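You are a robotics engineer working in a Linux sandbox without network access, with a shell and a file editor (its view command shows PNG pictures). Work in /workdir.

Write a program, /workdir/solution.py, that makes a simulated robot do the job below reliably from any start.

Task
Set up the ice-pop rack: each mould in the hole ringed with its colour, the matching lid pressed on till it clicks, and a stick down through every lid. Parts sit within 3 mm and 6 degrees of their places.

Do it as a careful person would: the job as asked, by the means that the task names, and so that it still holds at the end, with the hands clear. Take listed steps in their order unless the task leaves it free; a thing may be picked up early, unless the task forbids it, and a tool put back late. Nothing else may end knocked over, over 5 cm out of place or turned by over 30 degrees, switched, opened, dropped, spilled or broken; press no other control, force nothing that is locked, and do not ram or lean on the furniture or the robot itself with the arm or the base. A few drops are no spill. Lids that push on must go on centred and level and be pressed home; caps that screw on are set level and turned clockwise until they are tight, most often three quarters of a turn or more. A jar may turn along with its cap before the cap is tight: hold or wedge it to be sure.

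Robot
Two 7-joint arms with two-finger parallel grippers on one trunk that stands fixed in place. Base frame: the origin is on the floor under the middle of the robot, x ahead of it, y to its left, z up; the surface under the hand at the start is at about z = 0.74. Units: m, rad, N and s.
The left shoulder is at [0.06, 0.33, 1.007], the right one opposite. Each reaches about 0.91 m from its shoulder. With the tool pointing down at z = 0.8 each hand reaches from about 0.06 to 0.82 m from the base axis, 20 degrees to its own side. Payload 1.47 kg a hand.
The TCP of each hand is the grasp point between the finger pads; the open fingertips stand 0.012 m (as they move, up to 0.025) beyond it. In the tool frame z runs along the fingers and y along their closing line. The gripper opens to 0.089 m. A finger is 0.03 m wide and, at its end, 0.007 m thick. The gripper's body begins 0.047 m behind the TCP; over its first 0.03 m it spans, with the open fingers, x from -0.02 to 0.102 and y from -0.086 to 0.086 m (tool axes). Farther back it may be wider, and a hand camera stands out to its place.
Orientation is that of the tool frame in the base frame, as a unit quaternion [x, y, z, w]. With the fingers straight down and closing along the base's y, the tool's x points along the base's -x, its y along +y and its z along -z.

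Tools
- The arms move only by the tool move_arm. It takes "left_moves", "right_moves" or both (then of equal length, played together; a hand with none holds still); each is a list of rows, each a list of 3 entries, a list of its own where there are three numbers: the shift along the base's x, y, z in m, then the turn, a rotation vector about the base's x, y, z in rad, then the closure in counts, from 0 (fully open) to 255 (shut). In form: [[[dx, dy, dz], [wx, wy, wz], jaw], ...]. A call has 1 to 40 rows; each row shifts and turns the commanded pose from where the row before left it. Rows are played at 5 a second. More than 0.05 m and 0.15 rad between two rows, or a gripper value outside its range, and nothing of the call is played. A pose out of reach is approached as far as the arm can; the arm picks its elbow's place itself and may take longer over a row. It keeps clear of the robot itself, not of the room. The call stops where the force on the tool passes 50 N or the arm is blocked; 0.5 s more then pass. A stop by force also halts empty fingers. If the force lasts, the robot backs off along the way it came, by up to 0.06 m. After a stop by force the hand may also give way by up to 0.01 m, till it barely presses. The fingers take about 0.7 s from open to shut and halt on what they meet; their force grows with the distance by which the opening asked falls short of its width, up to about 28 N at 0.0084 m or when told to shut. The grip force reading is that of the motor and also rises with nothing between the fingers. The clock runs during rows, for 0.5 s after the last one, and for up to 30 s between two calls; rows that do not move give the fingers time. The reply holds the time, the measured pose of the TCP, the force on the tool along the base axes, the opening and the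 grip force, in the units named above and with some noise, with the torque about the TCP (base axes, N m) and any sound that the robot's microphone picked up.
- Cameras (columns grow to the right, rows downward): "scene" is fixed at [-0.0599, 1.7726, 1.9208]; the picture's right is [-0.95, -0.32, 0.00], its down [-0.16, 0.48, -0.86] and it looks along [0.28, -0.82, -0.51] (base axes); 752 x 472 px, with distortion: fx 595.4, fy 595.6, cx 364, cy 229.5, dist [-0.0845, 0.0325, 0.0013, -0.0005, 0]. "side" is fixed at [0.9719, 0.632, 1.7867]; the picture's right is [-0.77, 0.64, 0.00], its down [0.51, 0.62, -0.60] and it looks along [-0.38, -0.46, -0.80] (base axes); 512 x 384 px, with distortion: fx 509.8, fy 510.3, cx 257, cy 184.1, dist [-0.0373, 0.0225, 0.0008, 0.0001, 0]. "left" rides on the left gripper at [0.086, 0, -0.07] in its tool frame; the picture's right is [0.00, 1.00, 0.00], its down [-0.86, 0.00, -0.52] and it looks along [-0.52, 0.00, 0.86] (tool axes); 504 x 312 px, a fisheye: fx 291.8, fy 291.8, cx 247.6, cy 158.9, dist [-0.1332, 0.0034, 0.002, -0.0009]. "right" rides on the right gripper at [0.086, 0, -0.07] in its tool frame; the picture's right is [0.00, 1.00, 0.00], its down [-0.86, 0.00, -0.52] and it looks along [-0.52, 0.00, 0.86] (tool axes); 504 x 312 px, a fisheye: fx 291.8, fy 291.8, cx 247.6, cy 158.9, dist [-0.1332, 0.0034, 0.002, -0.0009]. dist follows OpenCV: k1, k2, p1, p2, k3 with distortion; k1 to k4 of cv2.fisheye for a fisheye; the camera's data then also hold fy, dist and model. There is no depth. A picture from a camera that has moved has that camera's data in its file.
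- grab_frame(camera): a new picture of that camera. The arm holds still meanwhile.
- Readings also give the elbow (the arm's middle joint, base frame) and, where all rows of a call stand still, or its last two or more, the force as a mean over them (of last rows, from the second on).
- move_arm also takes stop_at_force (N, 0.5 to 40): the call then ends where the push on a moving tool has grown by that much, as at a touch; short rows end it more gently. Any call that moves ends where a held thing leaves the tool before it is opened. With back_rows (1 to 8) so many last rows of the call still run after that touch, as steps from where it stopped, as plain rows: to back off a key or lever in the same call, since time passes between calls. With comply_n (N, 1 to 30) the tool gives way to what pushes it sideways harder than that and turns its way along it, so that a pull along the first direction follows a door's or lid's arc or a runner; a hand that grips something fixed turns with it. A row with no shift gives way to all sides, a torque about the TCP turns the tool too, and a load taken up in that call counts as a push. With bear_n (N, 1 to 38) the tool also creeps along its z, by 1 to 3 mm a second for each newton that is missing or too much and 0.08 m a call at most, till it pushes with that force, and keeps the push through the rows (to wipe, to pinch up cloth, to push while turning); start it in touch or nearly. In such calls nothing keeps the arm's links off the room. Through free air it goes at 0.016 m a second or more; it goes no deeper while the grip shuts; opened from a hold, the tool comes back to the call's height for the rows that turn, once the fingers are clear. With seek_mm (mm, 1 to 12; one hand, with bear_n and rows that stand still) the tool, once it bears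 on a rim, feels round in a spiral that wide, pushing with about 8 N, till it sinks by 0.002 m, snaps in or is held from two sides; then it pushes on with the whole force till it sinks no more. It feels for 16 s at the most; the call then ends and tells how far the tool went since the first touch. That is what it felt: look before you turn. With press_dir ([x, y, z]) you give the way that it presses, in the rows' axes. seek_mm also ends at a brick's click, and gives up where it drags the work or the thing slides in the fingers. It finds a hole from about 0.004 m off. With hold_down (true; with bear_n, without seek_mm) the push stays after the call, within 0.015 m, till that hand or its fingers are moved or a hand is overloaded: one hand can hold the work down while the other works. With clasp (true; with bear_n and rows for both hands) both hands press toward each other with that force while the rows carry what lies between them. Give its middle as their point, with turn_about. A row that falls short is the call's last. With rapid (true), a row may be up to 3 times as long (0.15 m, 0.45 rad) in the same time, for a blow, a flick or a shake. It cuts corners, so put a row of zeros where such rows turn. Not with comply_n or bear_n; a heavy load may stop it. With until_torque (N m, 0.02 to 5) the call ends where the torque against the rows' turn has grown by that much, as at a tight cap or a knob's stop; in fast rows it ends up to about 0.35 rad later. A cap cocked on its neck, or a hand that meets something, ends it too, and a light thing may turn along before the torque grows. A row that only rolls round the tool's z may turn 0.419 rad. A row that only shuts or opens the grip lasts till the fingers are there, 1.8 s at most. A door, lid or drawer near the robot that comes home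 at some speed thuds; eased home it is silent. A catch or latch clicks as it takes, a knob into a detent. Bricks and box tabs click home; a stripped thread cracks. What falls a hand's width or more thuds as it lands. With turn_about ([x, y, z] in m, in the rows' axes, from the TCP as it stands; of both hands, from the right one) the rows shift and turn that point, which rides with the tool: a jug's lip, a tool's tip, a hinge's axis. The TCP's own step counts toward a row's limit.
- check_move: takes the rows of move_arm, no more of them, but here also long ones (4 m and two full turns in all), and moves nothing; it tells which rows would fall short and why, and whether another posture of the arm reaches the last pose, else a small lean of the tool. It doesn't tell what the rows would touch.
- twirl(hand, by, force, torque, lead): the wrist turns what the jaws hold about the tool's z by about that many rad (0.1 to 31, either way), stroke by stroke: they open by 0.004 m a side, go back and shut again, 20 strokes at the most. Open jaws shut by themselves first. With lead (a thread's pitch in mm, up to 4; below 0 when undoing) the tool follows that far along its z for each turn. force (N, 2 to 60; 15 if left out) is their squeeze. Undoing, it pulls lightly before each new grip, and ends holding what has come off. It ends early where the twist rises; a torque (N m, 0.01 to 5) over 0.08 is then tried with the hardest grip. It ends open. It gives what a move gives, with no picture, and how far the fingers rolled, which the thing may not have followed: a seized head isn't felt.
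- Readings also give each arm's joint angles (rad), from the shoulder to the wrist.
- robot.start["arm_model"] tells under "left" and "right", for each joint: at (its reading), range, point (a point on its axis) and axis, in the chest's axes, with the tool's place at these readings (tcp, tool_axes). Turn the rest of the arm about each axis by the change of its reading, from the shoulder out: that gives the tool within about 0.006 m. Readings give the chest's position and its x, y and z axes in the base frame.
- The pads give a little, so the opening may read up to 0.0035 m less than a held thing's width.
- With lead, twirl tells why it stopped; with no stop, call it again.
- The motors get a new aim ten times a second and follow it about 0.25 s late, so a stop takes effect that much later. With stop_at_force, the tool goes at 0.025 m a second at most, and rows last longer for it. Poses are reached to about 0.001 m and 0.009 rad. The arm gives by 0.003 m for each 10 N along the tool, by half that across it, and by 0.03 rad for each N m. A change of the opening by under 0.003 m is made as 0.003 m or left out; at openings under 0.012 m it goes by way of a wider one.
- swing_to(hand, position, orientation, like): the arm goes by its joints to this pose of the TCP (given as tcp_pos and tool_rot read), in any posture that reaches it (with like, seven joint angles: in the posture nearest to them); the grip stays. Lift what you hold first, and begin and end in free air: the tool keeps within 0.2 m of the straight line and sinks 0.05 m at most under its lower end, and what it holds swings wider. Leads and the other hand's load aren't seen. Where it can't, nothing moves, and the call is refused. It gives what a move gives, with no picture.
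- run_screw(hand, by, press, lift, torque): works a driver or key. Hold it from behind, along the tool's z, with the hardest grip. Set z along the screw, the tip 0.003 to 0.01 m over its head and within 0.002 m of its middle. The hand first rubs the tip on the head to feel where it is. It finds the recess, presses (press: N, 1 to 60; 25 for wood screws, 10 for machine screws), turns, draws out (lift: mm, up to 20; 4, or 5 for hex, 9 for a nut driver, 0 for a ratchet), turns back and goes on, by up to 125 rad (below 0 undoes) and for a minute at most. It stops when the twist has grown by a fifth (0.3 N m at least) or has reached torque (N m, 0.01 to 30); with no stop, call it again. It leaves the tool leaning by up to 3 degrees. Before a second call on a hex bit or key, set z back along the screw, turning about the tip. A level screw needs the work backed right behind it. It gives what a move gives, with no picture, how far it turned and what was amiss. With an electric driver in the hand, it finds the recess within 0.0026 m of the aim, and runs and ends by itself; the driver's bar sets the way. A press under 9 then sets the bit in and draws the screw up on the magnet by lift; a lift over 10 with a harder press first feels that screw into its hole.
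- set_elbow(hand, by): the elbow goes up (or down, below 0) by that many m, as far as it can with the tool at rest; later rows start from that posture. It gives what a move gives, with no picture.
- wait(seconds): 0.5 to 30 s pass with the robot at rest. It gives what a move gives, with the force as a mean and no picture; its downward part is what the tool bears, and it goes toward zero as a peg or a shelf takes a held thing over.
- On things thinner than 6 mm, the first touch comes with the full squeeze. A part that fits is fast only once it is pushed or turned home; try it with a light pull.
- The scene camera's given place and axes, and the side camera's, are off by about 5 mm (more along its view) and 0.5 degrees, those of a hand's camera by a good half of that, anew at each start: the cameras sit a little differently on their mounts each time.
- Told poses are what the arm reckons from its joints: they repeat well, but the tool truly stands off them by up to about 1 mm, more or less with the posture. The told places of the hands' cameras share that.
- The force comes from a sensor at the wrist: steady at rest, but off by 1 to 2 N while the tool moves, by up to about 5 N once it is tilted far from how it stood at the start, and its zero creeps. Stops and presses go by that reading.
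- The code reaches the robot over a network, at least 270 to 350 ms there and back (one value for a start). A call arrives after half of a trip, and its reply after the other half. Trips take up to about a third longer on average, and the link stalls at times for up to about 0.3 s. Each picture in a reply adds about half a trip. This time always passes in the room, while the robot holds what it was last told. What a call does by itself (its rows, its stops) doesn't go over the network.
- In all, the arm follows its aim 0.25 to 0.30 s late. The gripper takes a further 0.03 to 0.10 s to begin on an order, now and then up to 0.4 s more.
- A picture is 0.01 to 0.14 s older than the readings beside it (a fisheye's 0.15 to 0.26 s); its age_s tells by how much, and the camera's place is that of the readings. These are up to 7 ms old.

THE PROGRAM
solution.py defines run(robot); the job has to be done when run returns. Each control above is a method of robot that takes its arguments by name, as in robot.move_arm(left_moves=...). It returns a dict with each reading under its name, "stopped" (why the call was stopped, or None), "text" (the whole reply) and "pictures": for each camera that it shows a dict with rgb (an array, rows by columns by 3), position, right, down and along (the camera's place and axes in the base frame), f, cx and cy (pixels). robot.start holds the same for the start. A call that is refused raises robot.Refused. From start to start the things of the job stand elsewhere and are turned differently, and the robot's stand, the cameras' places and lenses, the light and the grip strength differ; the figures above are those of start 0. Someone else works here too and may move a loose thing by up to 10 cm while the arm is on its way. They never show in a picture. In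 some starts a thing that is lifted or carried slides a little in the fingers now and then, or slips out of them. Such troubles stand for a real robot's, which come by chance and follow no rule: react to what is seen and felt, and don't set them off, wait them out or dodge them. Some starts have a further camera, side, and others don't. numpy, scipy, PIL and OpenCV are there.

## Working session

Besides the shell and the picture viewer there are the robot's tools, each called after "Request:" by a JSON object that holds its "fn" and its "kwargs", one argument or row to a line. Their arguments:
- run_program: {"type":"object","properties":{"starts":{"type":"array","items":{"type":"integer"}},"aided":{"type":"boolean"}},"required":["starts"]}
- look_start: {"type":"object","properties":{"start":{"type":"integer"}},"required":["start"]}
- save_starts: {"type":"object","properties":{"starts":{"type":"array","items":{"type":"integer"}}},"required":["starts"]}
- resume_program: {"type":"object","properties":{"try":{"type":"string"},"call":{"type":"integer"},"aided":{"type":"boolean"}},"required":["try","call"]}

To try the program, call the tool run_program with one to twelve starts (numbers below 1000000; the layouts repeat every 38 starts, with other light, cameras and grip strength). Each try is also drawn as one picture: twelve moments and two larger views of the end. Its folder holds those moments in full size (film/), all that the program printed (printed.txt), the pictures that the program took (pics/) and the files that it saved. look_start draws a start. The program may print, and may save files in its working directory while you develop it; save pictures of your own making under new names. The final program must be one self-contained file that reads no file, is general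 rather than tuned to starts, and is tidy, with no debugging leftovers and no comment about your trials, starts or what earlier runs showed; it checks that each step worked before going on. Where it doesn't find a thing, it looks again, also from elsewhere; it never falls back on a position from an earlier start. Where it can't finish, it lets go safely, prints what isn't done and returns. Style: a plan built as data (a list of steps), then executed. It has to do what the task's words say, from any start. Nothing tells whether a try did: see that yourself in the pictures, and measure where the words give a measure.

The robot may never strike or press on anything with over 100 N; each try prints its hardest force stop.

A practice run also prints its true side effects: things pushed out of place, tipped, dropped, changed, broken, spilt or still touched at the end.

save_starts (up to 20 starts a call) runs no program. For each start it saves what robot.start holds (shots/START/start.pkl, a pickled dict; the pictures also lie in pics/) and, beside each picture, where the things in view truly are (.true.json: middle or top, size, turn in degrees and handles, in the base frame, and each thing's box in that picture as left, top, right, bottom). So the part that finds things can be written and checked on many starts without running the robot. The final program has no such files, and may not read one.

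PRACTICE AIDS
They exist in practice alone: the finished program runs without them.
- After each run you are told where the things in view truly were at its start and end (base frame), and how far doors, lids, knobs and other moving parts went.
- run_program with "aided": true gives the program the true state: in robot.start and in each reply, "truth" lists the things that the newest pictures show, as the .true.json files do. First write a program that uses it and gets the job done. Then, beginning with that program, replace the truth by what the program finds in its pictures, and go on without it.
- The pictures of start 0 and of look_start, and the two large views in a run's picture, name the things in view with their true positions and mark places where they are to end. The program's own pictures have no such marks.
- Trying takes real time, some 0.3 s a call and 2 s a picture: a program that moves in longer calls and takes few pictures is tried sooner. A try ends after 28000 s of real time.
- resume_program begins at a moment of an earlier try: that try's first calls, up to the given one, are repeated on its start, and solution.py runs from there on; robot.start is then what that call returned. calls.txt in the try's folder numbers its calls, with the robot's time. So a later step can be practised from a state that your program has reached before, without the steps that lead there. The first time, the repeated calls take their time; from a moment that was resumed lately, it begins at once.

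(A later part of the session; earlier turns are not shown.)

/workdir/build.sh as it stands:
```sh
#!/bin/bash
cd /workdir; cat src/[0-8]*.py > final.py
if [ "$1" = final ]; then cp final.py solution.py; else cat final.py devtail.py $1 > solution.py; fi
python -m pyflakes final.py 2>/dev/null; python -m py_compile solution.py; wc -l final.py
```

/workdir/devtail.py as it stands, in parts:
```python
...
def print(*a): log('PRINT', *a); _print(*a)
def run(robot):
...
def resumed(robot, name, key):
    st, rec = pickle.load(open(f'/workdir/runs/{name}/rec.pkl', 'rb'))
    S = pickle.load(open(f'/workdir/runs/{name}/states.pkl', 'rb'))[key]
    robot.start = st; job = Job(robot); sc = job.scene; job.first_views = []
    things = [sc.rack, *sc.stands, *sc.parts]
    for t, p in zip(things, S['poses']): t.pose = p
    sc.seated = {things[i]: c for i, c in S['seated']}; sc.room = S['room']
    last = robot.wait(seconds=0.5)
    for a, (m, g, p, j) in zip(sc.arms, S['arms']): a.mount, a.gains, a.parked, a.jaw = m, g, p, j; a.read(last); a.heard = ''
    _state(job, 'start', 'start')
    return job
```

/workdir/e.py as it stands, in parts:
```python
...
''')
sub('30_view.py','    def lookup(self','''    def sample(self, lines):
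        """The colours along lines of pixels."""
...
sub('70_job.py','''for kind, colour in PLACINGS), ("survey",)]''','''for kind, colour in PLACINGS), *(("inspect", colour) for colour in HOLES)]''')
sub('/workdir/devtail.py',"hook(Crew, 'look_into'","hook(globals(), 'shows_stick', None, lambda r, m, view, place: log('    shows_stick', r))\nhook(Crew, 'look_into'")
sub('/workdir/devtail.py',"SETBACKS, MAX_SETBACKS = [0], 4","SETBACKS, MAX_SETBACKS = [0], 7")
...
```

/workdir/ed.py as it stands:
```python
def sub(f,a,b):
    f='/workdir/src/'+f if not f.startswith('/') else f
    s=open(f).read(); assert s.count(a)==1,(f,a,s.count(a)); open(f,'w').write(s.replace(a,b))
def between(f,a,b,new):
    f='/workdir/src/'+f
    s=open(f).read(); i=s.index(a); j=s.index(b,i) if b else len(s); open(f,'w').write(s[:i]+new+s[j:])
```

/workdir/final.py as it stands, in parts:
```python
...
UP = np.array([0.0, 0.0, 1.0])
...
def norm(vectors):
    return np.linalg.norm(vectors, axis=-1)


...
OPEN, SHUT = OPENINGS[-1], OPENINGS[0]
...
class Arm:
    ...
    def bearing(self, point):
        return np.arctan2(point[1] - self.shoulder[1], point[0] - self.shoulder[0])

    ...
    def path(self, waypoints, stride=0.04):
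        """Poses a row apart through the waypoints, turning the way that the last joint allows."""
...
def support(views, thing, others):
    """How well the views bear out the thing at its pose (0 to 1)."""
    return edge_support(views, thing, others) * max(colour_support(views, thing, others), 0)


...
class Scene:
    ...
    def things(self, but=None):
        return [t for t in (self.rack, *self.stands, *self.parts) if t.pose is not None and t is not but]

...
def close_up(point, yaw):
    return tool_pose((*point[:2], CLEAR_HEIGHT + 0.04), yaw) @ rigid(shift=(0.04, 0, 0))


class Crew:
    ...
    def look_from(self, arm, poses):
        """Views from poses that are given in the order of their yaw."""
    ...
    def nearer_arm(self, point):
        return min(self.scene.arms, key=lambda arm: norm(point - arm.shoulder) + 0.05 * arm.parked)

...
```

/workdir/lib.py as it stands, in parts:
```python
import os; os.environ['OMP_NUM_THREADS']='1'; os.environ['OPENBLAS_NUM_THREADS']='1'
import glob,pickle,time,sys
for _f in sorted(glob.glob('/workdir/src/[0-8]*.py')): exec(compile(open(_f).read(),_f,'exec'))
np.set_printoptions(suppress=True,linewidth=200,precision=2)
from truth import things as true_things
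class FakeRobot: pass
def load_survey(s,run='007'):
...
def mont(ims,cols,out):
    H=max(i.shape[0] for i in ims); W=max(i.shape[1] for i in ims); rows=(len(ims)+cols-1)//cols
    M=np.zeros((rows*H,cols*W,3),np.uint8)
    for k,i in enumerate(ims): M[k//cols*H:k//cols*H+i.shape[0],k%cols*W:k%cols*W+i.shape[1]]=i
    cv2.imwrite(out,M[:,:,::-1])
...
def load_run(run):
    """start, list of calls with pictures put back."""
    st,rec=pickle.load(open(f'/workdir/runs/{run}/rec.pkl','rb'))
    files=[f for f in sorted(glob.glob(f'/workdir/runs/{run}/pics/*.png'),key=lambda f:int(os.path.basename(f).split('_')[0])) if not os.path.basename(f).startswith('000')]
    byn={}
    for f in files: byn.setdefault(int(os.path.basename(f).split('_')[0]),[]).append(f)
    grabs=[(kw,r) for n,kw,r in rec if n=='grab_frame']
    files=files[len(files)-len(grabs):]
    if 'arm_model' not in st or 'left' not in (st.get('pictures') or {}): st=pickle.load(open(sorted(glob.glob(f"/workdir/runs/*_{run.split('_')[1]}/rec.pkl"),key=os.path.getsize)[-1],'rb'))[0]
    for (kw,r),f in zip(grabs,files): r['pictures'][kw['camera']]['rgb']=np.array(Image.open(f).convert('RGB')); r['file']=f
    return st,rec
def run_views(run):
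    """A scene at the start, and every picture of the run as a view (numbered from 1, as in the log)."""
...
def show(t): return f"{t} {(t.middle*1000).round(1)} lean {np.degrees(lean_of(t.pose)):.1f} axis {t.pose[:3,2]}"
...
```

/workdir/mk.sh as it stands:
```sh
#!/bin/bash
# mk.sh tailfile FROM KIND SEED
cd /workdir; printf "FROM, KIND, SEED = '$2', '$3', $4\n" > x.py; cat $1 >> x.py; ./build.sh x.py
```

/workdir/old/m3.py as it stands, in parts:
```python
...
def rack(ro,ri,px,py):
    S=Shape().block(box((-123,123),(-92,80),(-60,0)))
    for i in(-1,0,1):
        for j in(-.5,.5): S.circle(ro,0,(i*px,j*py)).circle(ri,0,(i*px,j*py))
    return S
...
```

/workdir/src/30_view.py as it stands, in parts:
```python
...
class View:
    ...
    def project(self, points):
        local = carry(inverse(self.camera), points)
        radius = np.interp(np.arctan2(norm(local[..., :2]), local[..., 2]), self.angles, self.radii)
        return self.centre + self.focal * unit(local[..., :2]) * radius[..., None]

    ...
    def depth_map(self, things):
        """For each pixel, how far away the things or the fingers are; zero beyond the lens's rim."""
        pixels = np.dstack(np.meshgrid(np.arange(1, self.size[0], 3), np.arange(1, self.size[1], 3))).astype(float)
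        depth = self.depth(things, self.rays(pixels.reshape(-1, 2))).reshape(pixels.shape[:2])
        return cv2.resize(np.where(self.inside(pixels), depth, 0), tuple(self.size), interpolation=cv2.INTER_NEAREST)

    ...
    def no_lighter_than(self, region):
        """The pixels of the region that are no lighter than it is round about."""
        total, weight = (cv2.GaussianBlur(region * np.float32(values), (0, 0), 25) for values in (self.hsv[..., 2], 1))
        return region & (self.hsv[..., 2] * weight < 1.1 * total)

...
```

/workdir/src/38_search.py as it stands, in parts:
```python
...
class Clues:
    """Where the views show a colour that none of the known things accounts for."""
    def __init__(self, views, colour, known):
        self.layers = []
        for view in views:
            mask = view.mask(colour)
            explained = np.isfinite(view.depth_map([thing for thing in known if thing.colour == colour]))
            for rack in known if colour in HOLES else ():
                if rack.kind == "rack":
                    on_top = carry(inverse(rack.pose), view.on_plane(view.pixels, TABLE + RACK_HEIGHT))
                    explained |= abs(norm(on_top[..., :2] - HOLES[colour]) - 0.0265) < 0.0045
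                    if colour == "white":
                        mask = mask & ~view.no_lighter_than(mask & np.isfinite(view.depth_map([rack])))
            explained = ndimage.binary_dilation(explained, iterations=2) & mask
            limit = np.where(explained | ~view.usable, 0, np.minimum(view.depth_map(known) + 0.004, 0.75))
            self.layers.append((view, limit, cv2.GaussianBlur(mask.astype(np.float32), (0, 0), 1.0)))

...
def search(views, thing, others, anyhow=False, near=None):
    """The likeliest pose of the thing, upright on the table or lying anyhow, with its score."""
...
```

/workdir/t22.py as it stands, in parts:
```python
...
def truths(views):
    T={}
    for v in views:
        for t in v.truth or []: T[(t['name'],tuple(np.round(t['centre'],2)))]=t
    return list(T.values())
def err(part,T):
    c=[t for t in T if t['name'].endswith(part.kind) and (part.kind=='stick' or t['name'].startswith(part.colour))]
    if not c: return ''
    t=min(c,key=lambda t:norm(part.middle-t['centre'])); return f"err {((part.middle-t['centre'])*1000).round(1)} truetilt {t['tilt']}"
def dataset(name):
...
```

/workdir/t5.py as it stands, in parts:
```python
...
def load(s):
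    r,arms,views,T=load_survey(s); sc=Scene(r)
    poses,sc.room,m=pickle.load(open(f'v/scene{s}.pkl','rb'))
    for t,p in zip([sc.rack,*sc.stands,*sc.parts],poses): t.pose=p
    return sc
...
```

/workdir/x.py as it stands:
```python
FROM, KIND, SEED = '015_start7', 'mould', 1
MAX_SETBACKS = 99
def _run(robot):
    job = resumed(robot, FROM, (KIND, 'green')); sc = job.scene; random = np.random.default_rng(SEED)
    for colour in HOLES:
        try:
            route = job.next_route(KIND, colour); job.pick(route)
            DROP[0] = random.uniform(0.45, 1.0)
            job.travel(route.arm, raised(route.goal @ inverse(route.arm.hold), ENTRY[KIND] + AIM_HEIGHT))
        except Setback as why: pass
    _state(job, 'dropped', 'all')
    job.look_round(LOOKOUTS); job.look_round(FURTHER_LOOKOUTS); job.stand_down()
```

```bash
cd /workdir; cat > t20.py <<'E'
from t22 import *
ims=[]
for name,colour in (('018_start7','white'),('019_start7','white'),('016_start7','wood')):
    sc,V,views=dataset(name)
    best=sorted(V,key=lambda v:norm(v.project(sc.rack.middle)-v.centre))[:4]
    cl=Clues(best,colour,sc.things())
    for v,limit,shade in cl.layers:
        u=v.project(sc.rack.middle+0.04*UP).round().astype(int); x0,y0=np.clip(u[0]-130,0,504-260),np.clip(u[1]-110,0,312-220)
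        im=v.rgb.copy(); im[shade>0.5]=(255,0,255); im[limit==0]=(0,255,255)
        ims.append(cv2.resize(im[y0:y0+220,x0:x0+260],None,fx=1.5,fy=1.5,interpolation=cv2.INTER_NEAREST))
mont(ims,4,'v/a.png')
E
python t20.py
```

```text
(no output)
```

View /workdir/v/a.png

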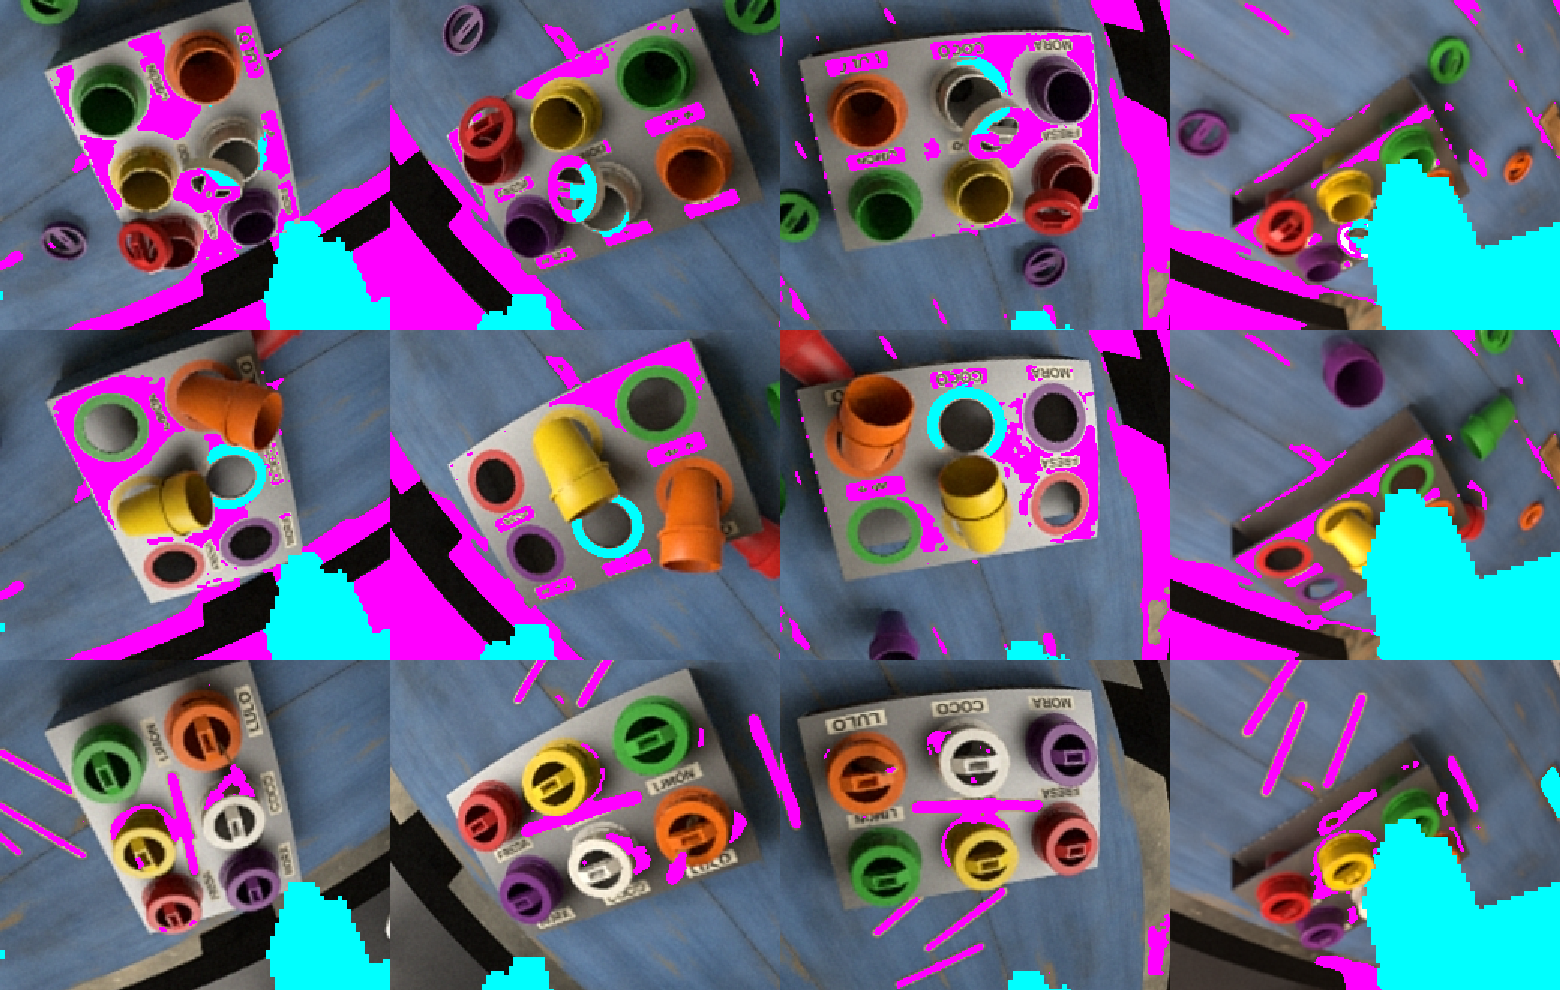

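```bash
cd /workdir; cat > x_close.py <<'E'
MAX_SETBACKS = 99
def _run(robot):
    job = resumed(robot, FROM, ('dropped', 'all')); sc = job.scene
    for arm in sc.arms: arm.parked = True; arm.jaw = OPEN
    for point in SEED:
        point = np.array(point); arm = job.nearer_arm(point)
        job.look_from(arm, [close_up(point, arm.bearing(point) + roll) for roll in np.radians([70, 180, 290])])
E
tail -qn1 runs/01[6-9]_start7/calls.txt
./mk.sh x_close.py 016_start7 stick "[(0.525,-0.185,0.81),(0.46,-0.117,0.8),(0.609,-0.198,0.74)]"
```

```text
387 914.3 s move_arm
385 902.5 s move_arm
254 609.1 s move_arm
115 266.2 s move_arm
1760 final.py
```

Request:
{"fn": "resume_program", "kwargs": {
  "try": "016_start7",
  "call": 387,
  "aided": true
}}

```text
start 7: the program ran to its end; ended at 914 s after 0 calls; force stops 0; side effects: none; picture: runs/020_start7/film.png
truly, at the start (base frame, m): ice-pop rack middle [0.463, -0.128, 0.77], turned -14.0 degrees; red ice-pop mould middle [0.595, -0.296, 0.777], turned -99.0 degrees; lolly stick middle [0.722, 0.173, 0.807], turned -90.0 degrees; yellow ice-pop mould middle [0.472, 0.083, 0.777], turned -179.0 degrees; lolly stick middle [0.722, 0.139, 0.807], turned -90.0 degrees; green ice-pop mould middle [0.678, -0.241, 0.777], turned -104.0 degrees; lolly stick middle [0.722, 0.105, 0.807], turned -90.0 degrees; purple ice-pop mould middle [0.686, 0.007, 0.777], turned 60.0 degrees; lolly stick middle [0.722, -0.363, 0.807], turned -90.0 degrees; white ice-pop mould middle [0.512, -0.361, 0.777], turned -156.0 degrees; lolly stick middle [0.722, -0.397, 0.807], turned -90.0 degrees; orange ice-pop mould middle [0.774, 0.076, 0.777], turned -107.0 degrees; lolly stick middle [0.722, -0.431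, 0.807], turned -90.0 degrees; red slotted lid middle [0.63, 0.122, 0.749], turned 23.0 degrees; yellow slotted lid middle [0.811, -0.434, 0.749], turned -58.0 degrees; green slotted lid middle [0.744, -0.103, 0.749], turned -161.0 degrees
truly, at the end (base frame, m): ice-pop rack middle [0.463, -0.128, 0.77], turned -14.0 degrees; red ice-pop mould middle [0.397, -0.064, 0.787], turned -53.0 degrees; lolly stick middle [0.554, -0.021, 0.741], turned -68.0 degrees; yellow ice-pop mould middle [0.473, -0.083, 0.787], turned 170.0 degrees; lolly stick middle [0.557, 0.072, 0.741], turned -84.0 degrees; green ice-pop mould middle [0.552, -0.103, 0.787], turned -84.0 degrees; lolly stick middle [0.509, 0.025, 0.741], turned 109.0 degrees; purple ice-pop mould middle [0.377, -0.142, 0.787], turned 65.0 degrees; lolly stick middle [0.609, -0.198, 0.741], turned -12.0 degrees; white ice-pop mould middle [0.455, -0.161, 0.787], turned -125.0 degrees; lolly stick middle [0.525, -0.185, 0.808], turned -2.0 degrees; orange ice-pop mould middle [0.532, -0.18, 0.787], turned -142.0 degrees; lolly stick middle [0.46, -0.117, 0.801], turned -111.0 degrees; red slotted lid middle [0.397, -0.064, 0.825], turned -13.0 degrees; yellow slotted lid middle [0.473, -0.083, 0.825], turned -11.0 degrees; green slotted lid middle [0.552, -0.103, 0.825], turned 166.0 degrees
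             ~~~~~^^^^^^^
  File "solution.py", line 1000, in __init__
    self.arms = left, right = Arm(robot, "left"), Arm(robot, "right")
                              ~~~^^^^^^^^^^^^^^^
  File "solution.py", line 246, in __init__
    self.mount = inverse(self.pose) @ camera_pose(start["pictures"][side])
                                                  ~~~~~~~~~~~~~~~~~^^^^^^
KeyError: 'left'
```

```bash
cd /workdir; ./mk.sh x_close.py 018_start7 lid "[(0.42,-0.044,0.82),(0.44,-0.13,0.82)]"
```

```text
1760 final.py
```

Request:
{"fn": "resume_program", "kwargs": {
  "try": "018_start7",
  "call": 254,
  "aided": true
}}

```text
start 7: the program ran to its end; ended at 609 s after 0 calls; force stops 0; side effects: none; picture: runs/021_start7/film.png
truly, at the start (base frame, m): ice-pop rack middle [0.463, -0.128, 0.77], turned -14.0 degrees; red ice-pop mould middle [0.595, -0.296, 0.777], turned -99.0 degrees; lolly stick middle [0.722, 0.173, 0.807], turned -90.0 degrees; yellow ice-pop mould middle [0.472, 0.083, 0.777], turned -179.0 degrees; lolly stick middle [0.722, 0.139, 0.807], turned -90.0 degrees; green ice-pop mould middle [0.678, -0.241, 0.777], turned -104.0 degrees; lolly stick middle [0.722, 0.105, 0.807], turned -90.0 degrees; purple ice-pop mould middle [0.686, 0.007, 0.777], turned 60.0 degrees; lolly stick middle [0.722, -0.363, 0.807], turned -90.0 degrees; white ice-pop mould middle [0.512, -0.361, 0.777], turned -156.0 degrees; lolly stick middle [0.722, -0.397, 0.807], turned -90.0 degrees; orange ice-pop mould middle [0.774, 0.076, 0.777], turned -107.0 degrees; lolly stick middle [0.722, -0.431, 0.807], turned -90.0 degrees; red slotted lid middle [0.63, 0.122, 0.749], turned 23.0 degrees; yellow slotted lid middle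 [0.811, -0.434, 0.749], turned -58.0 degrees; green slotted lid middle [0.744, -0.103, 0.749], turned -161.0 degrees
truly, at the end (base frame, m): ice-pop rack middle [0.463, -0.128, 0.77], turned -14.0 degrees; red ice-pop mould middle [0.397, -0.063, 0.787], turned -68.0 degrees; lolly stick middle [0.722, 0.173, 0.807], turned -90.0 degrees; yellow ice-pop mould middle [0.474, -0.085, 0.787], turned 162.0 degrees; lolly stick middle [0.722, 0.139, 0.807], turned -90.0 degrees; green ice-pop mould middle [0.552, -0.103, 0.787], turned -85.0 degrees; lolly stick middle [0.722, 0.105, 0.807], turned -90.0 degrees; purple ice-pop mould middle [0.377, -0.141, 0.787], turned 64.0 degrees; lolly stick middle [0.722, -0.363, 0.807], turned -90.0 degrees; white ice-pop mould middle [0.455, -0.161, 0.787], turned -123.0 degrees; lolly stick middle [0.722, -0.397, 0.807], turned -90.0 degrees; orange ice-pop mould middle [0.532, -0.181, 0.787], turned -142.0 degrees; lolly stick middle [0.721, -0.431, 0.807], turned -90.0 degrees; red slotted lid middle [0.42, -0.044, 0.823], turned -16.0 degrees; yellow slotted lid middle [0.819, -0.437, 0.749], turned -55.0 degrees; green slotted lid middle [0.649, -0.104, 0.749], turned -153.0 degrees
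             ~~~~~^^^^^^^
  File "solution.py", line 1000, in __init__
    self.arms = left, right = Arm(robot, "left"), Arm(robot, "right")
                              ~~~^^^^^^^^^^^^^^^
  File "solution.py", line 246, in __init__
    self.mount = inverse(self.pose) @ camera_pose(start["pictures"][side])
                                                  ~~~~~~~~~~~~~~~~~^^^^^^
KeyError: 'left'
```

```bash
cd /workdir; ./mk.sh x_close.py 019_start7 mould "[(0.473,-0.1,0.82),(0.544,-0.261,0.765),(0.283,-0.469,0.76)]"
```

```text
1760 final.py
```

Request:
{"fn": "resume_program", "kwargs": {
  "try": "019_start7",
  "call": 115,
  "aided": true
}}

```text
start 7: the program ran to its end; ended at 266 s after 0 calls; force stops 0; side effects: none; picture: runs/022_start7/film.png
truly, at the start (base frame, m): ice-pop rack middle [0.463, -0.128, 0.77], turned -14.0 degrees; red ice-pop mould middle [0.595, -0.296, 0.777], turned -99.0 degrees; lolly stick middle [0.722, 0.173, 0.807], turned -90.0 degrees; yellow ice-pop mould middle [0.472, 0.083, 0.777], turned -179.0 degrees; lolly stick middle [0.722, 0.139, 0.807], turned -90.0 degrees; green ice-pop mould middle [0.678, -0.241, 0.777], turned -104.0 degrees; lolly stick middle [0.722, 0.105, 0.807], turned -90.0 degrees; purple ice-pop mould middle [0.686, 0.007, 0.777], turned 60.0 degrees; lolly stick middle [0.722, -0.363, 0.807], turned -90.0 degrees; white ice-pop mould middle [0.512, -0.361, 0.777], turned -156.0 degrees; lolly stick middle [0.722, -0.397, 0.807], turned -90.0 degrees; orange ice-pop mould middle [0.774, 0.076, 0.777], turned -107.0 degrees; lolly stick middle [0.722, -0.431, 0.807], turned -90.0 degrees; red slotted lid middle [0.63, 0.122, 0.749], turned 23.0 degrees; yellow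 slotted lid middle [0.811, -0.434, 0.749], turned -58.0 degrees; green slotted lid middle [0.744, -0.103, 0.749], turned -161.0 degrees
truly, at the end (base frame, m): ice-pop rack middle [0.463, -0.128, 0.77], turned -14.0 degrees; red ice-pop mould middle [0.544, -0.261, 0.765], turned -9.0 degrees; lolly stick middle [0.722, 0.173, 0.807], turned -90.0 degrees; yellow ice-pop mould middle [0.473, -0.1, 0.819], turned 178.0 degrees; lolly stick middle [0.722, 0.139, 0.807], turned -90.0 degrees; green ice-pop mould middle [0.661, -0.176, 0.763], turned -96.0 degrees; lolly stick middle [0.722, 0.105, 0.807], turned -90.0 degrees; purple ice-pop mould middle [0.598, 0.028, 0.777], turned 65.0 degrees; lolly stick middle [0.722, -0.363, 0.807], turned -90.0 degrees; white ice-pop mould middle [0.283, -0.469, 0.761], turned -82.0 degrees; lolly stick middle [0.722, -0.397, 0.807], turned -90.0 degrees; orange ice-pop mould middle [0.523, -0.192, 0.819], turned -91.0 degrees; lolly stick middle [0.722, -0.431, 0.807], turned -90.0 degrees; red slotted lid middle [0.63, 0.122, 0.749], turned 23.0 degrees; yellow slotted lid middle [0.811, -0.434, 0.749], turned -58.0 degrees; green slotted lid middle [0.744, -0.103, 0.749], turned -161.0 degrees
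             ~~~~~^^^^^^^
  File "solution.py", line 1000, in __init__
    self.arms = left, right = Arm(robot, "left"), Arm(robot, "right")
                              ~~~^^^^^^^^^^^^^^^
  File "solution.py", line 246, in __init__
    self.mount = inverse(self.pose) @ camera_pose(start["pictures"][side])
                                                  ~~~~~~~~~~~~~~~~~^^^^^^
KeyError: 'left'
```

```bash
cd /workdir; python - <<'E'
from ed import *
sub('/workdir/devtail.py',"""    st, rec = pickle.load(open(f'/workdir/runs/{name}/rec.pkl', 'rb'))
""","""    import glob
    for f in sorted(glob.glob(f"/workdir/runs/*_{name.split('_')[1]}/rec.pkl")):
        st = pickle.load(open(f, 'rb'))[0]
        if 'arm_model' in st and 'left' in st['pictures'] and 'right' in st['pictures']: break
""")
sub('/workdir/lib.py',"""    if 'arm_model' not in st or 'left' not in (st.get('pictures') or {}): st=pickle.load(open(sorted(glob.glob(f"/workdir/runs/*_{run.split('_')[1]}/rec.pkl"),key=os.path.getsize)[-1],'rb'))[0]
""","""    for f in sorted(glob.glob(f"/workdir/runs/*_{run.split('_')[1]}/rec.pkl")):
        if 'arm_model' in st and 'left' in st['pictures'] and 'right' in st['pictures']: break
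        st=pickle.load(open(f,'rb'))[0]
""")
E
./mk.sh x_close.py 016_start7 stick "[(0.525,-0.185,0.81),(0.46,-0.117,0.8),(0.609,-0.198,0.74)]"; cat > /tmp/chk.py <<'E'
import glob,pickle
for f in sorted(glob.glob("/workdir/runs/*_start7/rec.pkl")):
    st=pickle.load(open(f,'rb'))[0]; print(f,'arm_model' in st,list(st['pictures']))
E
python /tmp/chk.py
```

```text
1760 final.py
/workdir/runs/015_start7/rec.pkl True ['scene', 'right', 'left', 'side']
/workdir/runs/016_start7/rec.pkl True ['right']
/workdir/runs/017_start7/rec.pkl True ['right']
/workdir/runs/018_start7/rec.pkl True ['right']
/workdir/runs/019_start7/rec.pkl True ['right']
/workdir/runs/020_start7/rec.pkl True []
/workdir/runs/021_start7/rec.pkl True []
/workdir/runs/022_start7/rec.pkl True []
```

Request:
{"fn": "resume_program", "kwargs": {
  "try": "016_start7",
  "call": 387,
  "aided": true
}}

```text
start 7: the program ran to its end; ended at 964 s after 21 calls; force stops 0; side effects: none; picture: runs/023_start7/film.png
truly, at the start (base frame, m): ice-pop rack middle [0.463, -0.128, 0.77], turned -14.0 degrees; red ice-pop mould middle [0.595, -0.296, 0.777], turned -99.0 degrees; lolly stick middle [0.722, 0.173, 0.807], turned -90.0 degrees; yellow ice-pop mould middle [0.472, 0.083, 0.777], turned -179.0 degrees; lolly stick middle [0.722, 0.139, 0.807], turned -90.0 degrees; green ice-pop mould middle [0.678, -0.241, 0.777], turned -104.0 degrees; lolly stick middle [0.722, 0.105, 0.807], turned -90.0 degrees; purple ice-pop mould middle [0.686, 0.007, 0.777], turned 60.0 degrees; lolly stick middle [0.722, -0.363, 0.807], turned -90.0 degrees; white ice-pop mould middle [0.512, -0.361, 0.777], turned -156.0 degrees; lolly stick middle [0.722, -0.397, 0.807], turned -90.0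 degrees; orange ice-pop mould middle [0.774, 0.076, 0.777], turned -107.0 degrees; lolly stick middle [0.722, -0.431, 0.807], turned -90.0 degrees; red slotted lid middle [0.63, 0.122, 0.749], turned 23.0 degrees; yellow slotted lid middle [0.811, -0.434, 0.749], turned -58.0 degrees; green slotted lid middle [0.744, -0.103, 0.749], turned -161.0 degrees
truly, at the end (base frame, m): ice-pop rack middle [0.463, -0.128, 0.77], turned -14.0 degrees; red ice-pop mould middle [0.397, -0.064, 0.787], turned -53.0 degrees; lolly stick middle [0.554, -0.021, 0.741], turned -68.0 degrees; yellow ice-pop mould middle [0.473, -0.083, 0.787], turned 170.0 degrees; lolly stick middle [0.557, 0.072, 0.741], turned -84.0 degrees; green ice-pop mould middle [0.552, -0.103, 0.787], turned -84.0 degrees; lolly stick middle [0.509, 0.025, 0.741], turned 109.0 degrees; purple ice-pop mould middle [0.377, -0.142, 0.787], turned 65.0 degrees; lolly stick middle [0.609, -0.198, 0.741], turned -12.0 degrees; white ice-pop mould middle [0.455, -0.161, 0.787], turned -125.0 degrees; lolly stick middle [0.525, -0.185, 0.808], turned -2.0 degrees; orange ice-pop mould middle [0.532, -0.18, 0.787], turned -142.0 degrees; lolly stick middle [0.46, -0.117, 0.801], turned -111.0 degrees; red slotted lid middle [0.397, -0.064, 0.825], turned -13.0 degrees; yellow slotted lid middle [0.473, -0.083, 0.825], turned -11.0 degrees; green slotted lid middle [0.552, -0.103, 0.825], turned 166.0 degrees
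```

```bash
cd /workdir; ./mk.sh x_close.py 018_start7 lid "[(0.42,-0.044,0.82),(0.44,-0.13,0.82)]"
```

```text
1760 final.py
```

Request:
{"fn": "resume_program", "kwargs": {
  "try": "018_start7",
  "call": 254,
  "aided": true
}}

```text
start 7: the program ran to its end; ended at 644 s after 15 calls; force stops 0; side effects: none; picture: runs/024_start7/film.png
truly, at the start (base frame, m): ice-pop rack middle [0.463, -0.128, 0.77], turned -14.0 degrees; red ice-pop mould middle [0.595, -0.296, 0.777], turned -99.0 degrees; lolly stick middle [0.722, 0.173, 0.807], turned -90.0 degrees; yellow ice-pop mould middle [0.472, 0.083, 0.777], turned -179.0 degrees; lolly stick middle [0.722, 0.139, 0.807], turned -90.0 degrees; green ice-pop mould middle [0.678, -0.241, 0.777], turned -104.0 degrees; lolly stick middle [0.722, 0.105, 0.807], turned -90.0 degrees; purple ice-pop mould middle [0.686, 0.007, 0.777], turned 60.0 degrees; lolly stick middle [0.722, -0.363, 0.807], turned -90.0 degrees; white ice-pop mould middle [0.512, -0.361, 0.777], turned -156.0 degrees; lolly stick middle [0.722, -0.397, 0.807], turned -90.0 degrees; orange ice-pop mould middle [0.774, 0.076, 0.777], turned -107.0 degrees; lolly stick middle [0.722, -0.431, 0.807], turned -90.0 degrees; red slotted lid middle [0.63, 0.122, 0.749], turned 23.0 degrees; yellow slotted lid middle [0.811, -0.434, 0.749], turned -58.0 degrees; green slotted lid middle [0.744, -0.103, 0.749], turned -161.0 degrees
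truly, at the end (base frame, m): ice-pop rack middle [0.463, -0.128, 0.77], turned -14.0 degrees; red ice-pop mould middle [0.397, -0.063, 0.787], turned -68.0 degrees; lolly stick middle [0.722, 0.173, 0.807], turned -90.0 degrees; yellow ice-pop mould middle [0.474, -0.085, 0.787], turned 162.0 degrees; lolly stick middle [0.722, 0.139, 0.807], turned -90.0 degrees; green ice-pop mould middle [0.552, -0.103, 0.787], turned -85.0 degrees; lolly stick middle [0.722, 0.105, 0.807], turned -90.0 degrees; purple ice-pop mould middle [0.377, -0.141, 0.787], turned 64.0 degrees; lolly stick middle [0.722, -0.363, 0.807], turned -90.0 degrees; white ice-pop mould middle [0.455, -0.161, 0.787], turned -123.0 degrees; lolly stick middle [0.722, -0.397, 0.807], turned -90.0 degrees; orange ice-pop mould middle [0.532, -0.181, 0.787], turned -142.0 degrees; lolly stick middle [0.721, -0.431, 0.807], turned -90.0 degrees; red slotted lid middle [0.42, -0.044, 0.823], turned -16.0 degrees; yellow slotted lid middle [0.819, -0.437, 0.749], turned -55.0 degrees; green slotted lid middle [0.649, -0.104, 0.749], turned -153.0 degrees
```

```bash
cd /workdir; ./mk.sh x_close.py 019_start7 mould "[(0.473,-0.1,0.82),(0.544,-0.261,0.765),(0.283,-0.469,0.76)]"
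```

```text
1760 final.py
```

Request:
{"fn": "resume_program", "kwargs": {
  "try": "019_start7",
  "call": 115,
  "aided": true
}}

```text
start 7: the program ran to its end; ended at 316 s after 20 calls; force stops 0; side effects: none; picture: runs/025_start7/film.png
truly, at the start (base frame, m): ice-pop rack middle [0.463, -0.128, 0.77], turned -14.0 degrees; red ice-pop mould middle [0.595, -0.296, 0.777], turned -99.0 degrees; lolly stick middle [0.722, 0.173, 0.807], turned -90.0 degrees; yellow ice-pop mould middle [0.472, 0.083, 0.777], turned -179.0 degrees; lolly stick middle [0.722, 0.139, 0.807], turned -90.0 degrees; green ice-pop mould middle [0.678, -0.241, 0.777], turned -104.0 degrees; lolly stick middle [0.722, 0.105, 0.807], turned -90.0 degrees; purple ice-pop mould middle [0.686, 0.007, 0.777], turned 60.0 degrees; lolly stick middle [0.722, -0.363, 0.807], turned -90.0 degrees; white ice-pop mould middle [0.512, -0.361, 0.777], turned -156.0 degrees; lolly stick middle [0.722, -0.397, 0.807], turned -90.0 degrees; orange ice-pop mould middle [0.774, 0.076, 0.777], turned -107.0 degrees; lolly stick middle [0.722, -0.431, 0.807], turned -90.0 degrees; red slotted lid middle [0.63, 0.122, 0.749], turned 23.0 degrees; yellow slotted lid middle [0.811, -0.434, 0.749], turned -58.0 degrees; green slotted lid middle [0.744, -0.103, 0.749], turned -161.0 degrees
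truly, at the end (base frame, m): ice-pop rack middle [0.463, -0.128, 0.77], turned -14.0 degrees; red ice-pop mould middle [0.544, -0.261, 0.765], turned -9.0 degrees; lolly stick middle [0.722, 0.173, 0.807], turned -90.0 degrees; yellow ice-pop mould middle [0.473, -0.1, 0.819], turned 178.0 degrees; lolly stick middle [0.722, 0.139, 0.807], turned -90.0 degrees; green ice-pop mould middle [0.661, -0.176, 0.763], turned -96.0 degrees; lolly stick middle [0.722, 0.105, 0.807], turned -90.0 degrees; purple ice-pop mould middle [0.598, 0.028, 0.777], turned 65.0 degrees; lolly stick middle [0.722, -0.363, 0.807], turned -90.0 degrees; white ice-pop mould middle [0.283, -0.469, 0.761], turned -82.0 degrees; lolly stick middle [0.722, -0.397, 0.807], turned -90.0 degrees; orange ice-pop mould middle [0.523, -0.192, 0.819], turned -91.0 degrees; lolly stick middle [0.722, -0.431, 0.807], turned -90.0 degrees; red slotted lid middle [0.63, 0.122, 0.749], turned 23.0 degrees; yellow slotted lid middle [0.811, -0.434, 0.749], turned -58.0 degrees; green slotted lid middle [0.744, -0.103, 0.749], turned -161.0 degrees
```

```bash
cd /workdir; cat > t20.py <<'E'
from t22 import *
ims=[]
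for run,ks in (('023_start7',(1,2,3)),('024_start7',(4,5,6)),('025_start7',(4,5,6))):
    sc,first,views=run_views(run); ims+=[views[k].rgb for k in ks]
mont(ims,3,'v/a.png')
E
python t20.py
```

```text
(no output)
```

View /workdir/v/a.png

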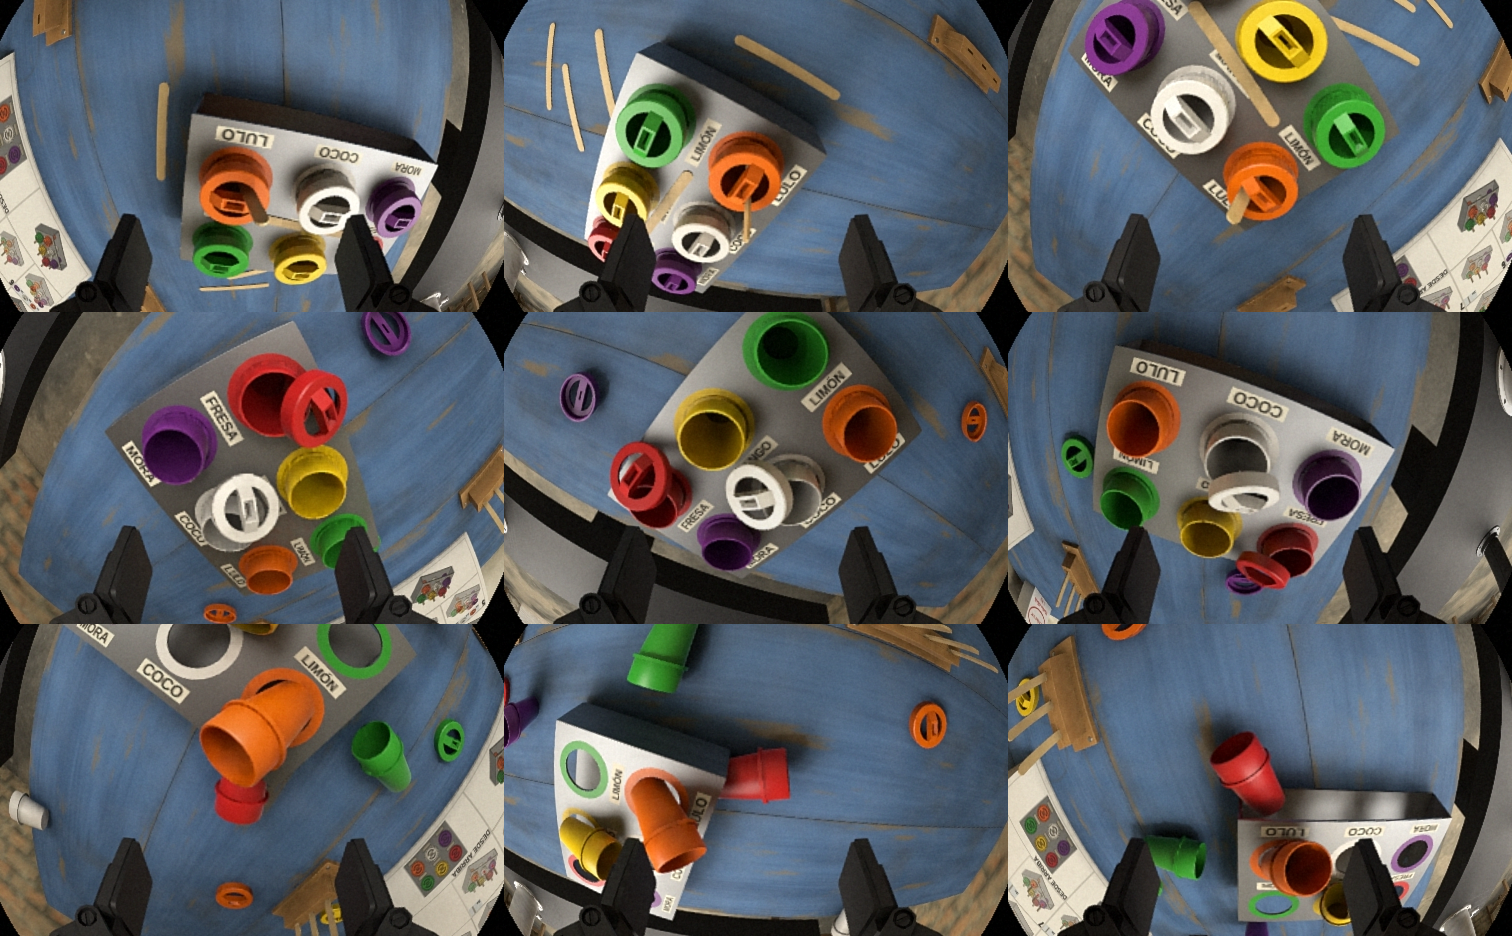

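```bash
cd /workdir; python - <<'E'
from ed import *
sub('38_search.py','''                        mask = mask & ~view.no_lighter_than(mask & np.isfinite(view.depth_map([rack])))
''','''                        explained |= view.no_lighter_than(mask & np.isfinite(view.depth_map([rack])))
''')
sub('30_view.py','1.1 * total','1.25 * total')
E
cat > t24.py <<'E'
from t22 import *
CASES=[('016_start7','023_start7',0,'stick','wood',(0.525,-0.185,0.81)),('016_start7','023_start7',1,'stick','wood',(0.46,-0.117,0.8)),('016_start7','023_start7',2,'stick','wood',(0.609,-0.198,0.74)),
('018_start7','024_start7',0,'lid','red',(0.42,-0.044,0.82)),('018_start7','024_start7',1,'lid','white',(0.44,-0.13,0.82)),
('019_start7','025_start7',0,'mould','yellow',(0.473,-0.1,0.82)),('019_start7','025_start7',1,'mould','red',(0.544,-0.261,0.765)),('019_start7','025_start7',2,'mould','white',(0.283,-0.469,0.76))]
def case(i):
    a,b,k,kind,colour,P=CASES[i]
    sc,V,_=dataset(a); s2,_,views=run_views(b); C=views[1+3*k:4+3*k]
    for v in C: v.arm=sc.arms[v.arm.side=='right']
    part=next(p for p in sc.parts if p.pose is None and p.kind==kind and p.colour==colour)
    for p,pose in zip(sc.parts,pickle.load(open(f'v/found_{a}.pkl','rb'))):
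        if p.pose is None and p is not part and pose is not None and p.colour in ('green','orange','purple'): p.pose=pose
    return sc,V,C,part,np.array(P)
if __name__=='__main__':
  for i in map(int,sys.argv[1:]):
    sc,V,C,part,P=case(i); T=truths(V+C)
    for label,W,near in (('all',V+C,None),('near',V+C,P+0.01),('close',C,P+0.01)):
        if part.kind=='stick' and near is None: continue
        t=time.time(); s,part.pose=search(W,part,sc.things(part),anyhow=True,near=near)
        print(i,label,'%.2f'%s, *( (show(part),'x %.2f'%part.pose[2,0],'close %.2f'%support(C,part,sc.things()),err(part,T)) if part.pose is not None else (part,)),'%.0fs'%(time.time()-t))
E
(python t24.py 0 1 2 3 > o1.txt 2>&1 &) ; python t24.py 4 5 6 7 > o2.txt 2>&1; sleep 5; cat o1.txt o2.txt
```

```text
0 near 0.63 wood stick [ 465.7 -120.   802.1] lean 90.1 axis [ 0.94 -0.35 -0.  ] x 0.00 close 0.64 err [ 5.7 -3.   1.1] truetilt 90 7s
0 close 0.49 wood stick [ 492.  -130.   801.7] lean 90.1 axis [-0.94  0.35 -0.  ] x 0.00 close 0.49 err [ 32.  -13.    0.7] truetilt 90 2s
1 near 0.76 wood stick [ 459.6 -117.6  802.5] lean 89.9 axis [-0.93  0.36  0.  ] x 0.00 close 0.72 err [-0.4 -0.6  1.5] truetilt 90 7s
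1 close 0.72 wood stick [ 459.4 -117.6  803.2] lean 90.0 axis [-0.93  0.36 -0.  ] x 0.01 close 0.72 err [-0.6 -0.6  2.2] truetilt 90 2s
2 near 0.88 wood stick [ 608.9 -198.4  742.4] lean 90.1 axis [ 0.21  0.98 -0.  ] x 0.00 close 0.86 err [-0.1 -0.4  1.4] truetilt 90 8s
2 close 0.86 wood stick [ 608.9 -198.3  742.4] lean 89.9 axis [-0.21 -0.98  0.  ] x 0.00 close 0.86 err [-0.1 -0.3  1.4] truetilt 90 3s
3 all 0.53 red lid [421.1 -42.  826.4] lean 37.8 axis [0.35 0.51 0.79] x 0.30 close 0.52 err [1.1 2.  3.4] truetilt 34 18s
3 near 0.46 red lid [419.  -42.6 825.4] lean 29.5 axis [0.1  0.48 0.87] x -0.07 close 0.40 err [-1.   1.4  2.4] truetilt 34 13s
3 close 0.64 red lid [419.8 -43.5 823.6] lean 33.9 axis [0.43 0.35 0.83] x -0.36 close 0.76 err [-0.2  0.5  0.6] truetilt 34 4s
4 all 0.28 white lid [272.7 324.1 765.5] lean 136.5 axis [ 0.69 -0.03 -0.73] x 0.35 close 0.00  17s
4 near 0.43 white lid [ 435.6 -115.9  810.1] lean 179.9 axis [-0.  0. -1.] x -0.00 close 0.43  10s
4 close 0.46 white lid [ 444.5 -132.   824.7] lean 52.1 axis [-0.42  0.67  0.61] x -0.76 close 0.54  4s
5 all 0.53 yellow mould [474.  -97.8 821.7] lean 79.7 axis [-0.12 -0.98  0.18] x -0.98 close 0.49 err [1.  2.2 2.7] truetilt 69 15s
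5 near 0.53 yellow mould [474.1 -97.8 821.8] lean 79.6 axis [-0.12 -0.98  0.18] x -0.98 close 0.49 err [1.1 2.2 2.8] truetilt 69 8s
5 close 0.60 yellow mould [472.9 -99.9 820.3] lean 69.6 axis [-0.05 -0.94  0.35] x 0.69 close 0.71 err [-0.1  0.1  1.3] truetilt 69 3s
6 all 0.43 red mould [ 974.5 -493.6  836.3] lean 0.2 axis [ 0. -0.  1.] x 0.00 close 0.00 err [ 430.5 -232.6   71.3] truetilt 85 15s
6 near 0.34 red mould [ 539.4 -236.4  764.8] lean 86.7 axis [ 0.28 -0.96  0.06] x -0.20 close 0.36 err [-4.6 24.6 -0.2] truetilt 85 8s
6 close 0.27 red mould [ 540.6 -261.7  777.8] lean 179.9 axis [ 0.  0. -1.] x 0.00 close 0.27 err [-3.4 -0.7 12.8] truetilt 85 2s
7 all 0.55 white mould [ 283.2 -469.1  761.8] lean 83.9 axis [-0.99 -0.1   0.11] x 0.83 close 0.64 err [ 0.2 -0.1  0.8] truetilt 84 13s
7 near 0.56 white mould [ 283.3 -469.1  762.3] lean 79.6 axis [-0.98 -0.11  0.18] x -0.98 close 0.49 err [ 0.3 -0.1  1.3] truetilt 84 8s
7 close 0.54 white mould [ 283.1 -468.9  761.6] lean 84.0 axis [-0.99 -0.11  0.1 ] x -0.41 close 0.64 err [0.1 0.1 0.6] truetilt 84 3s
```

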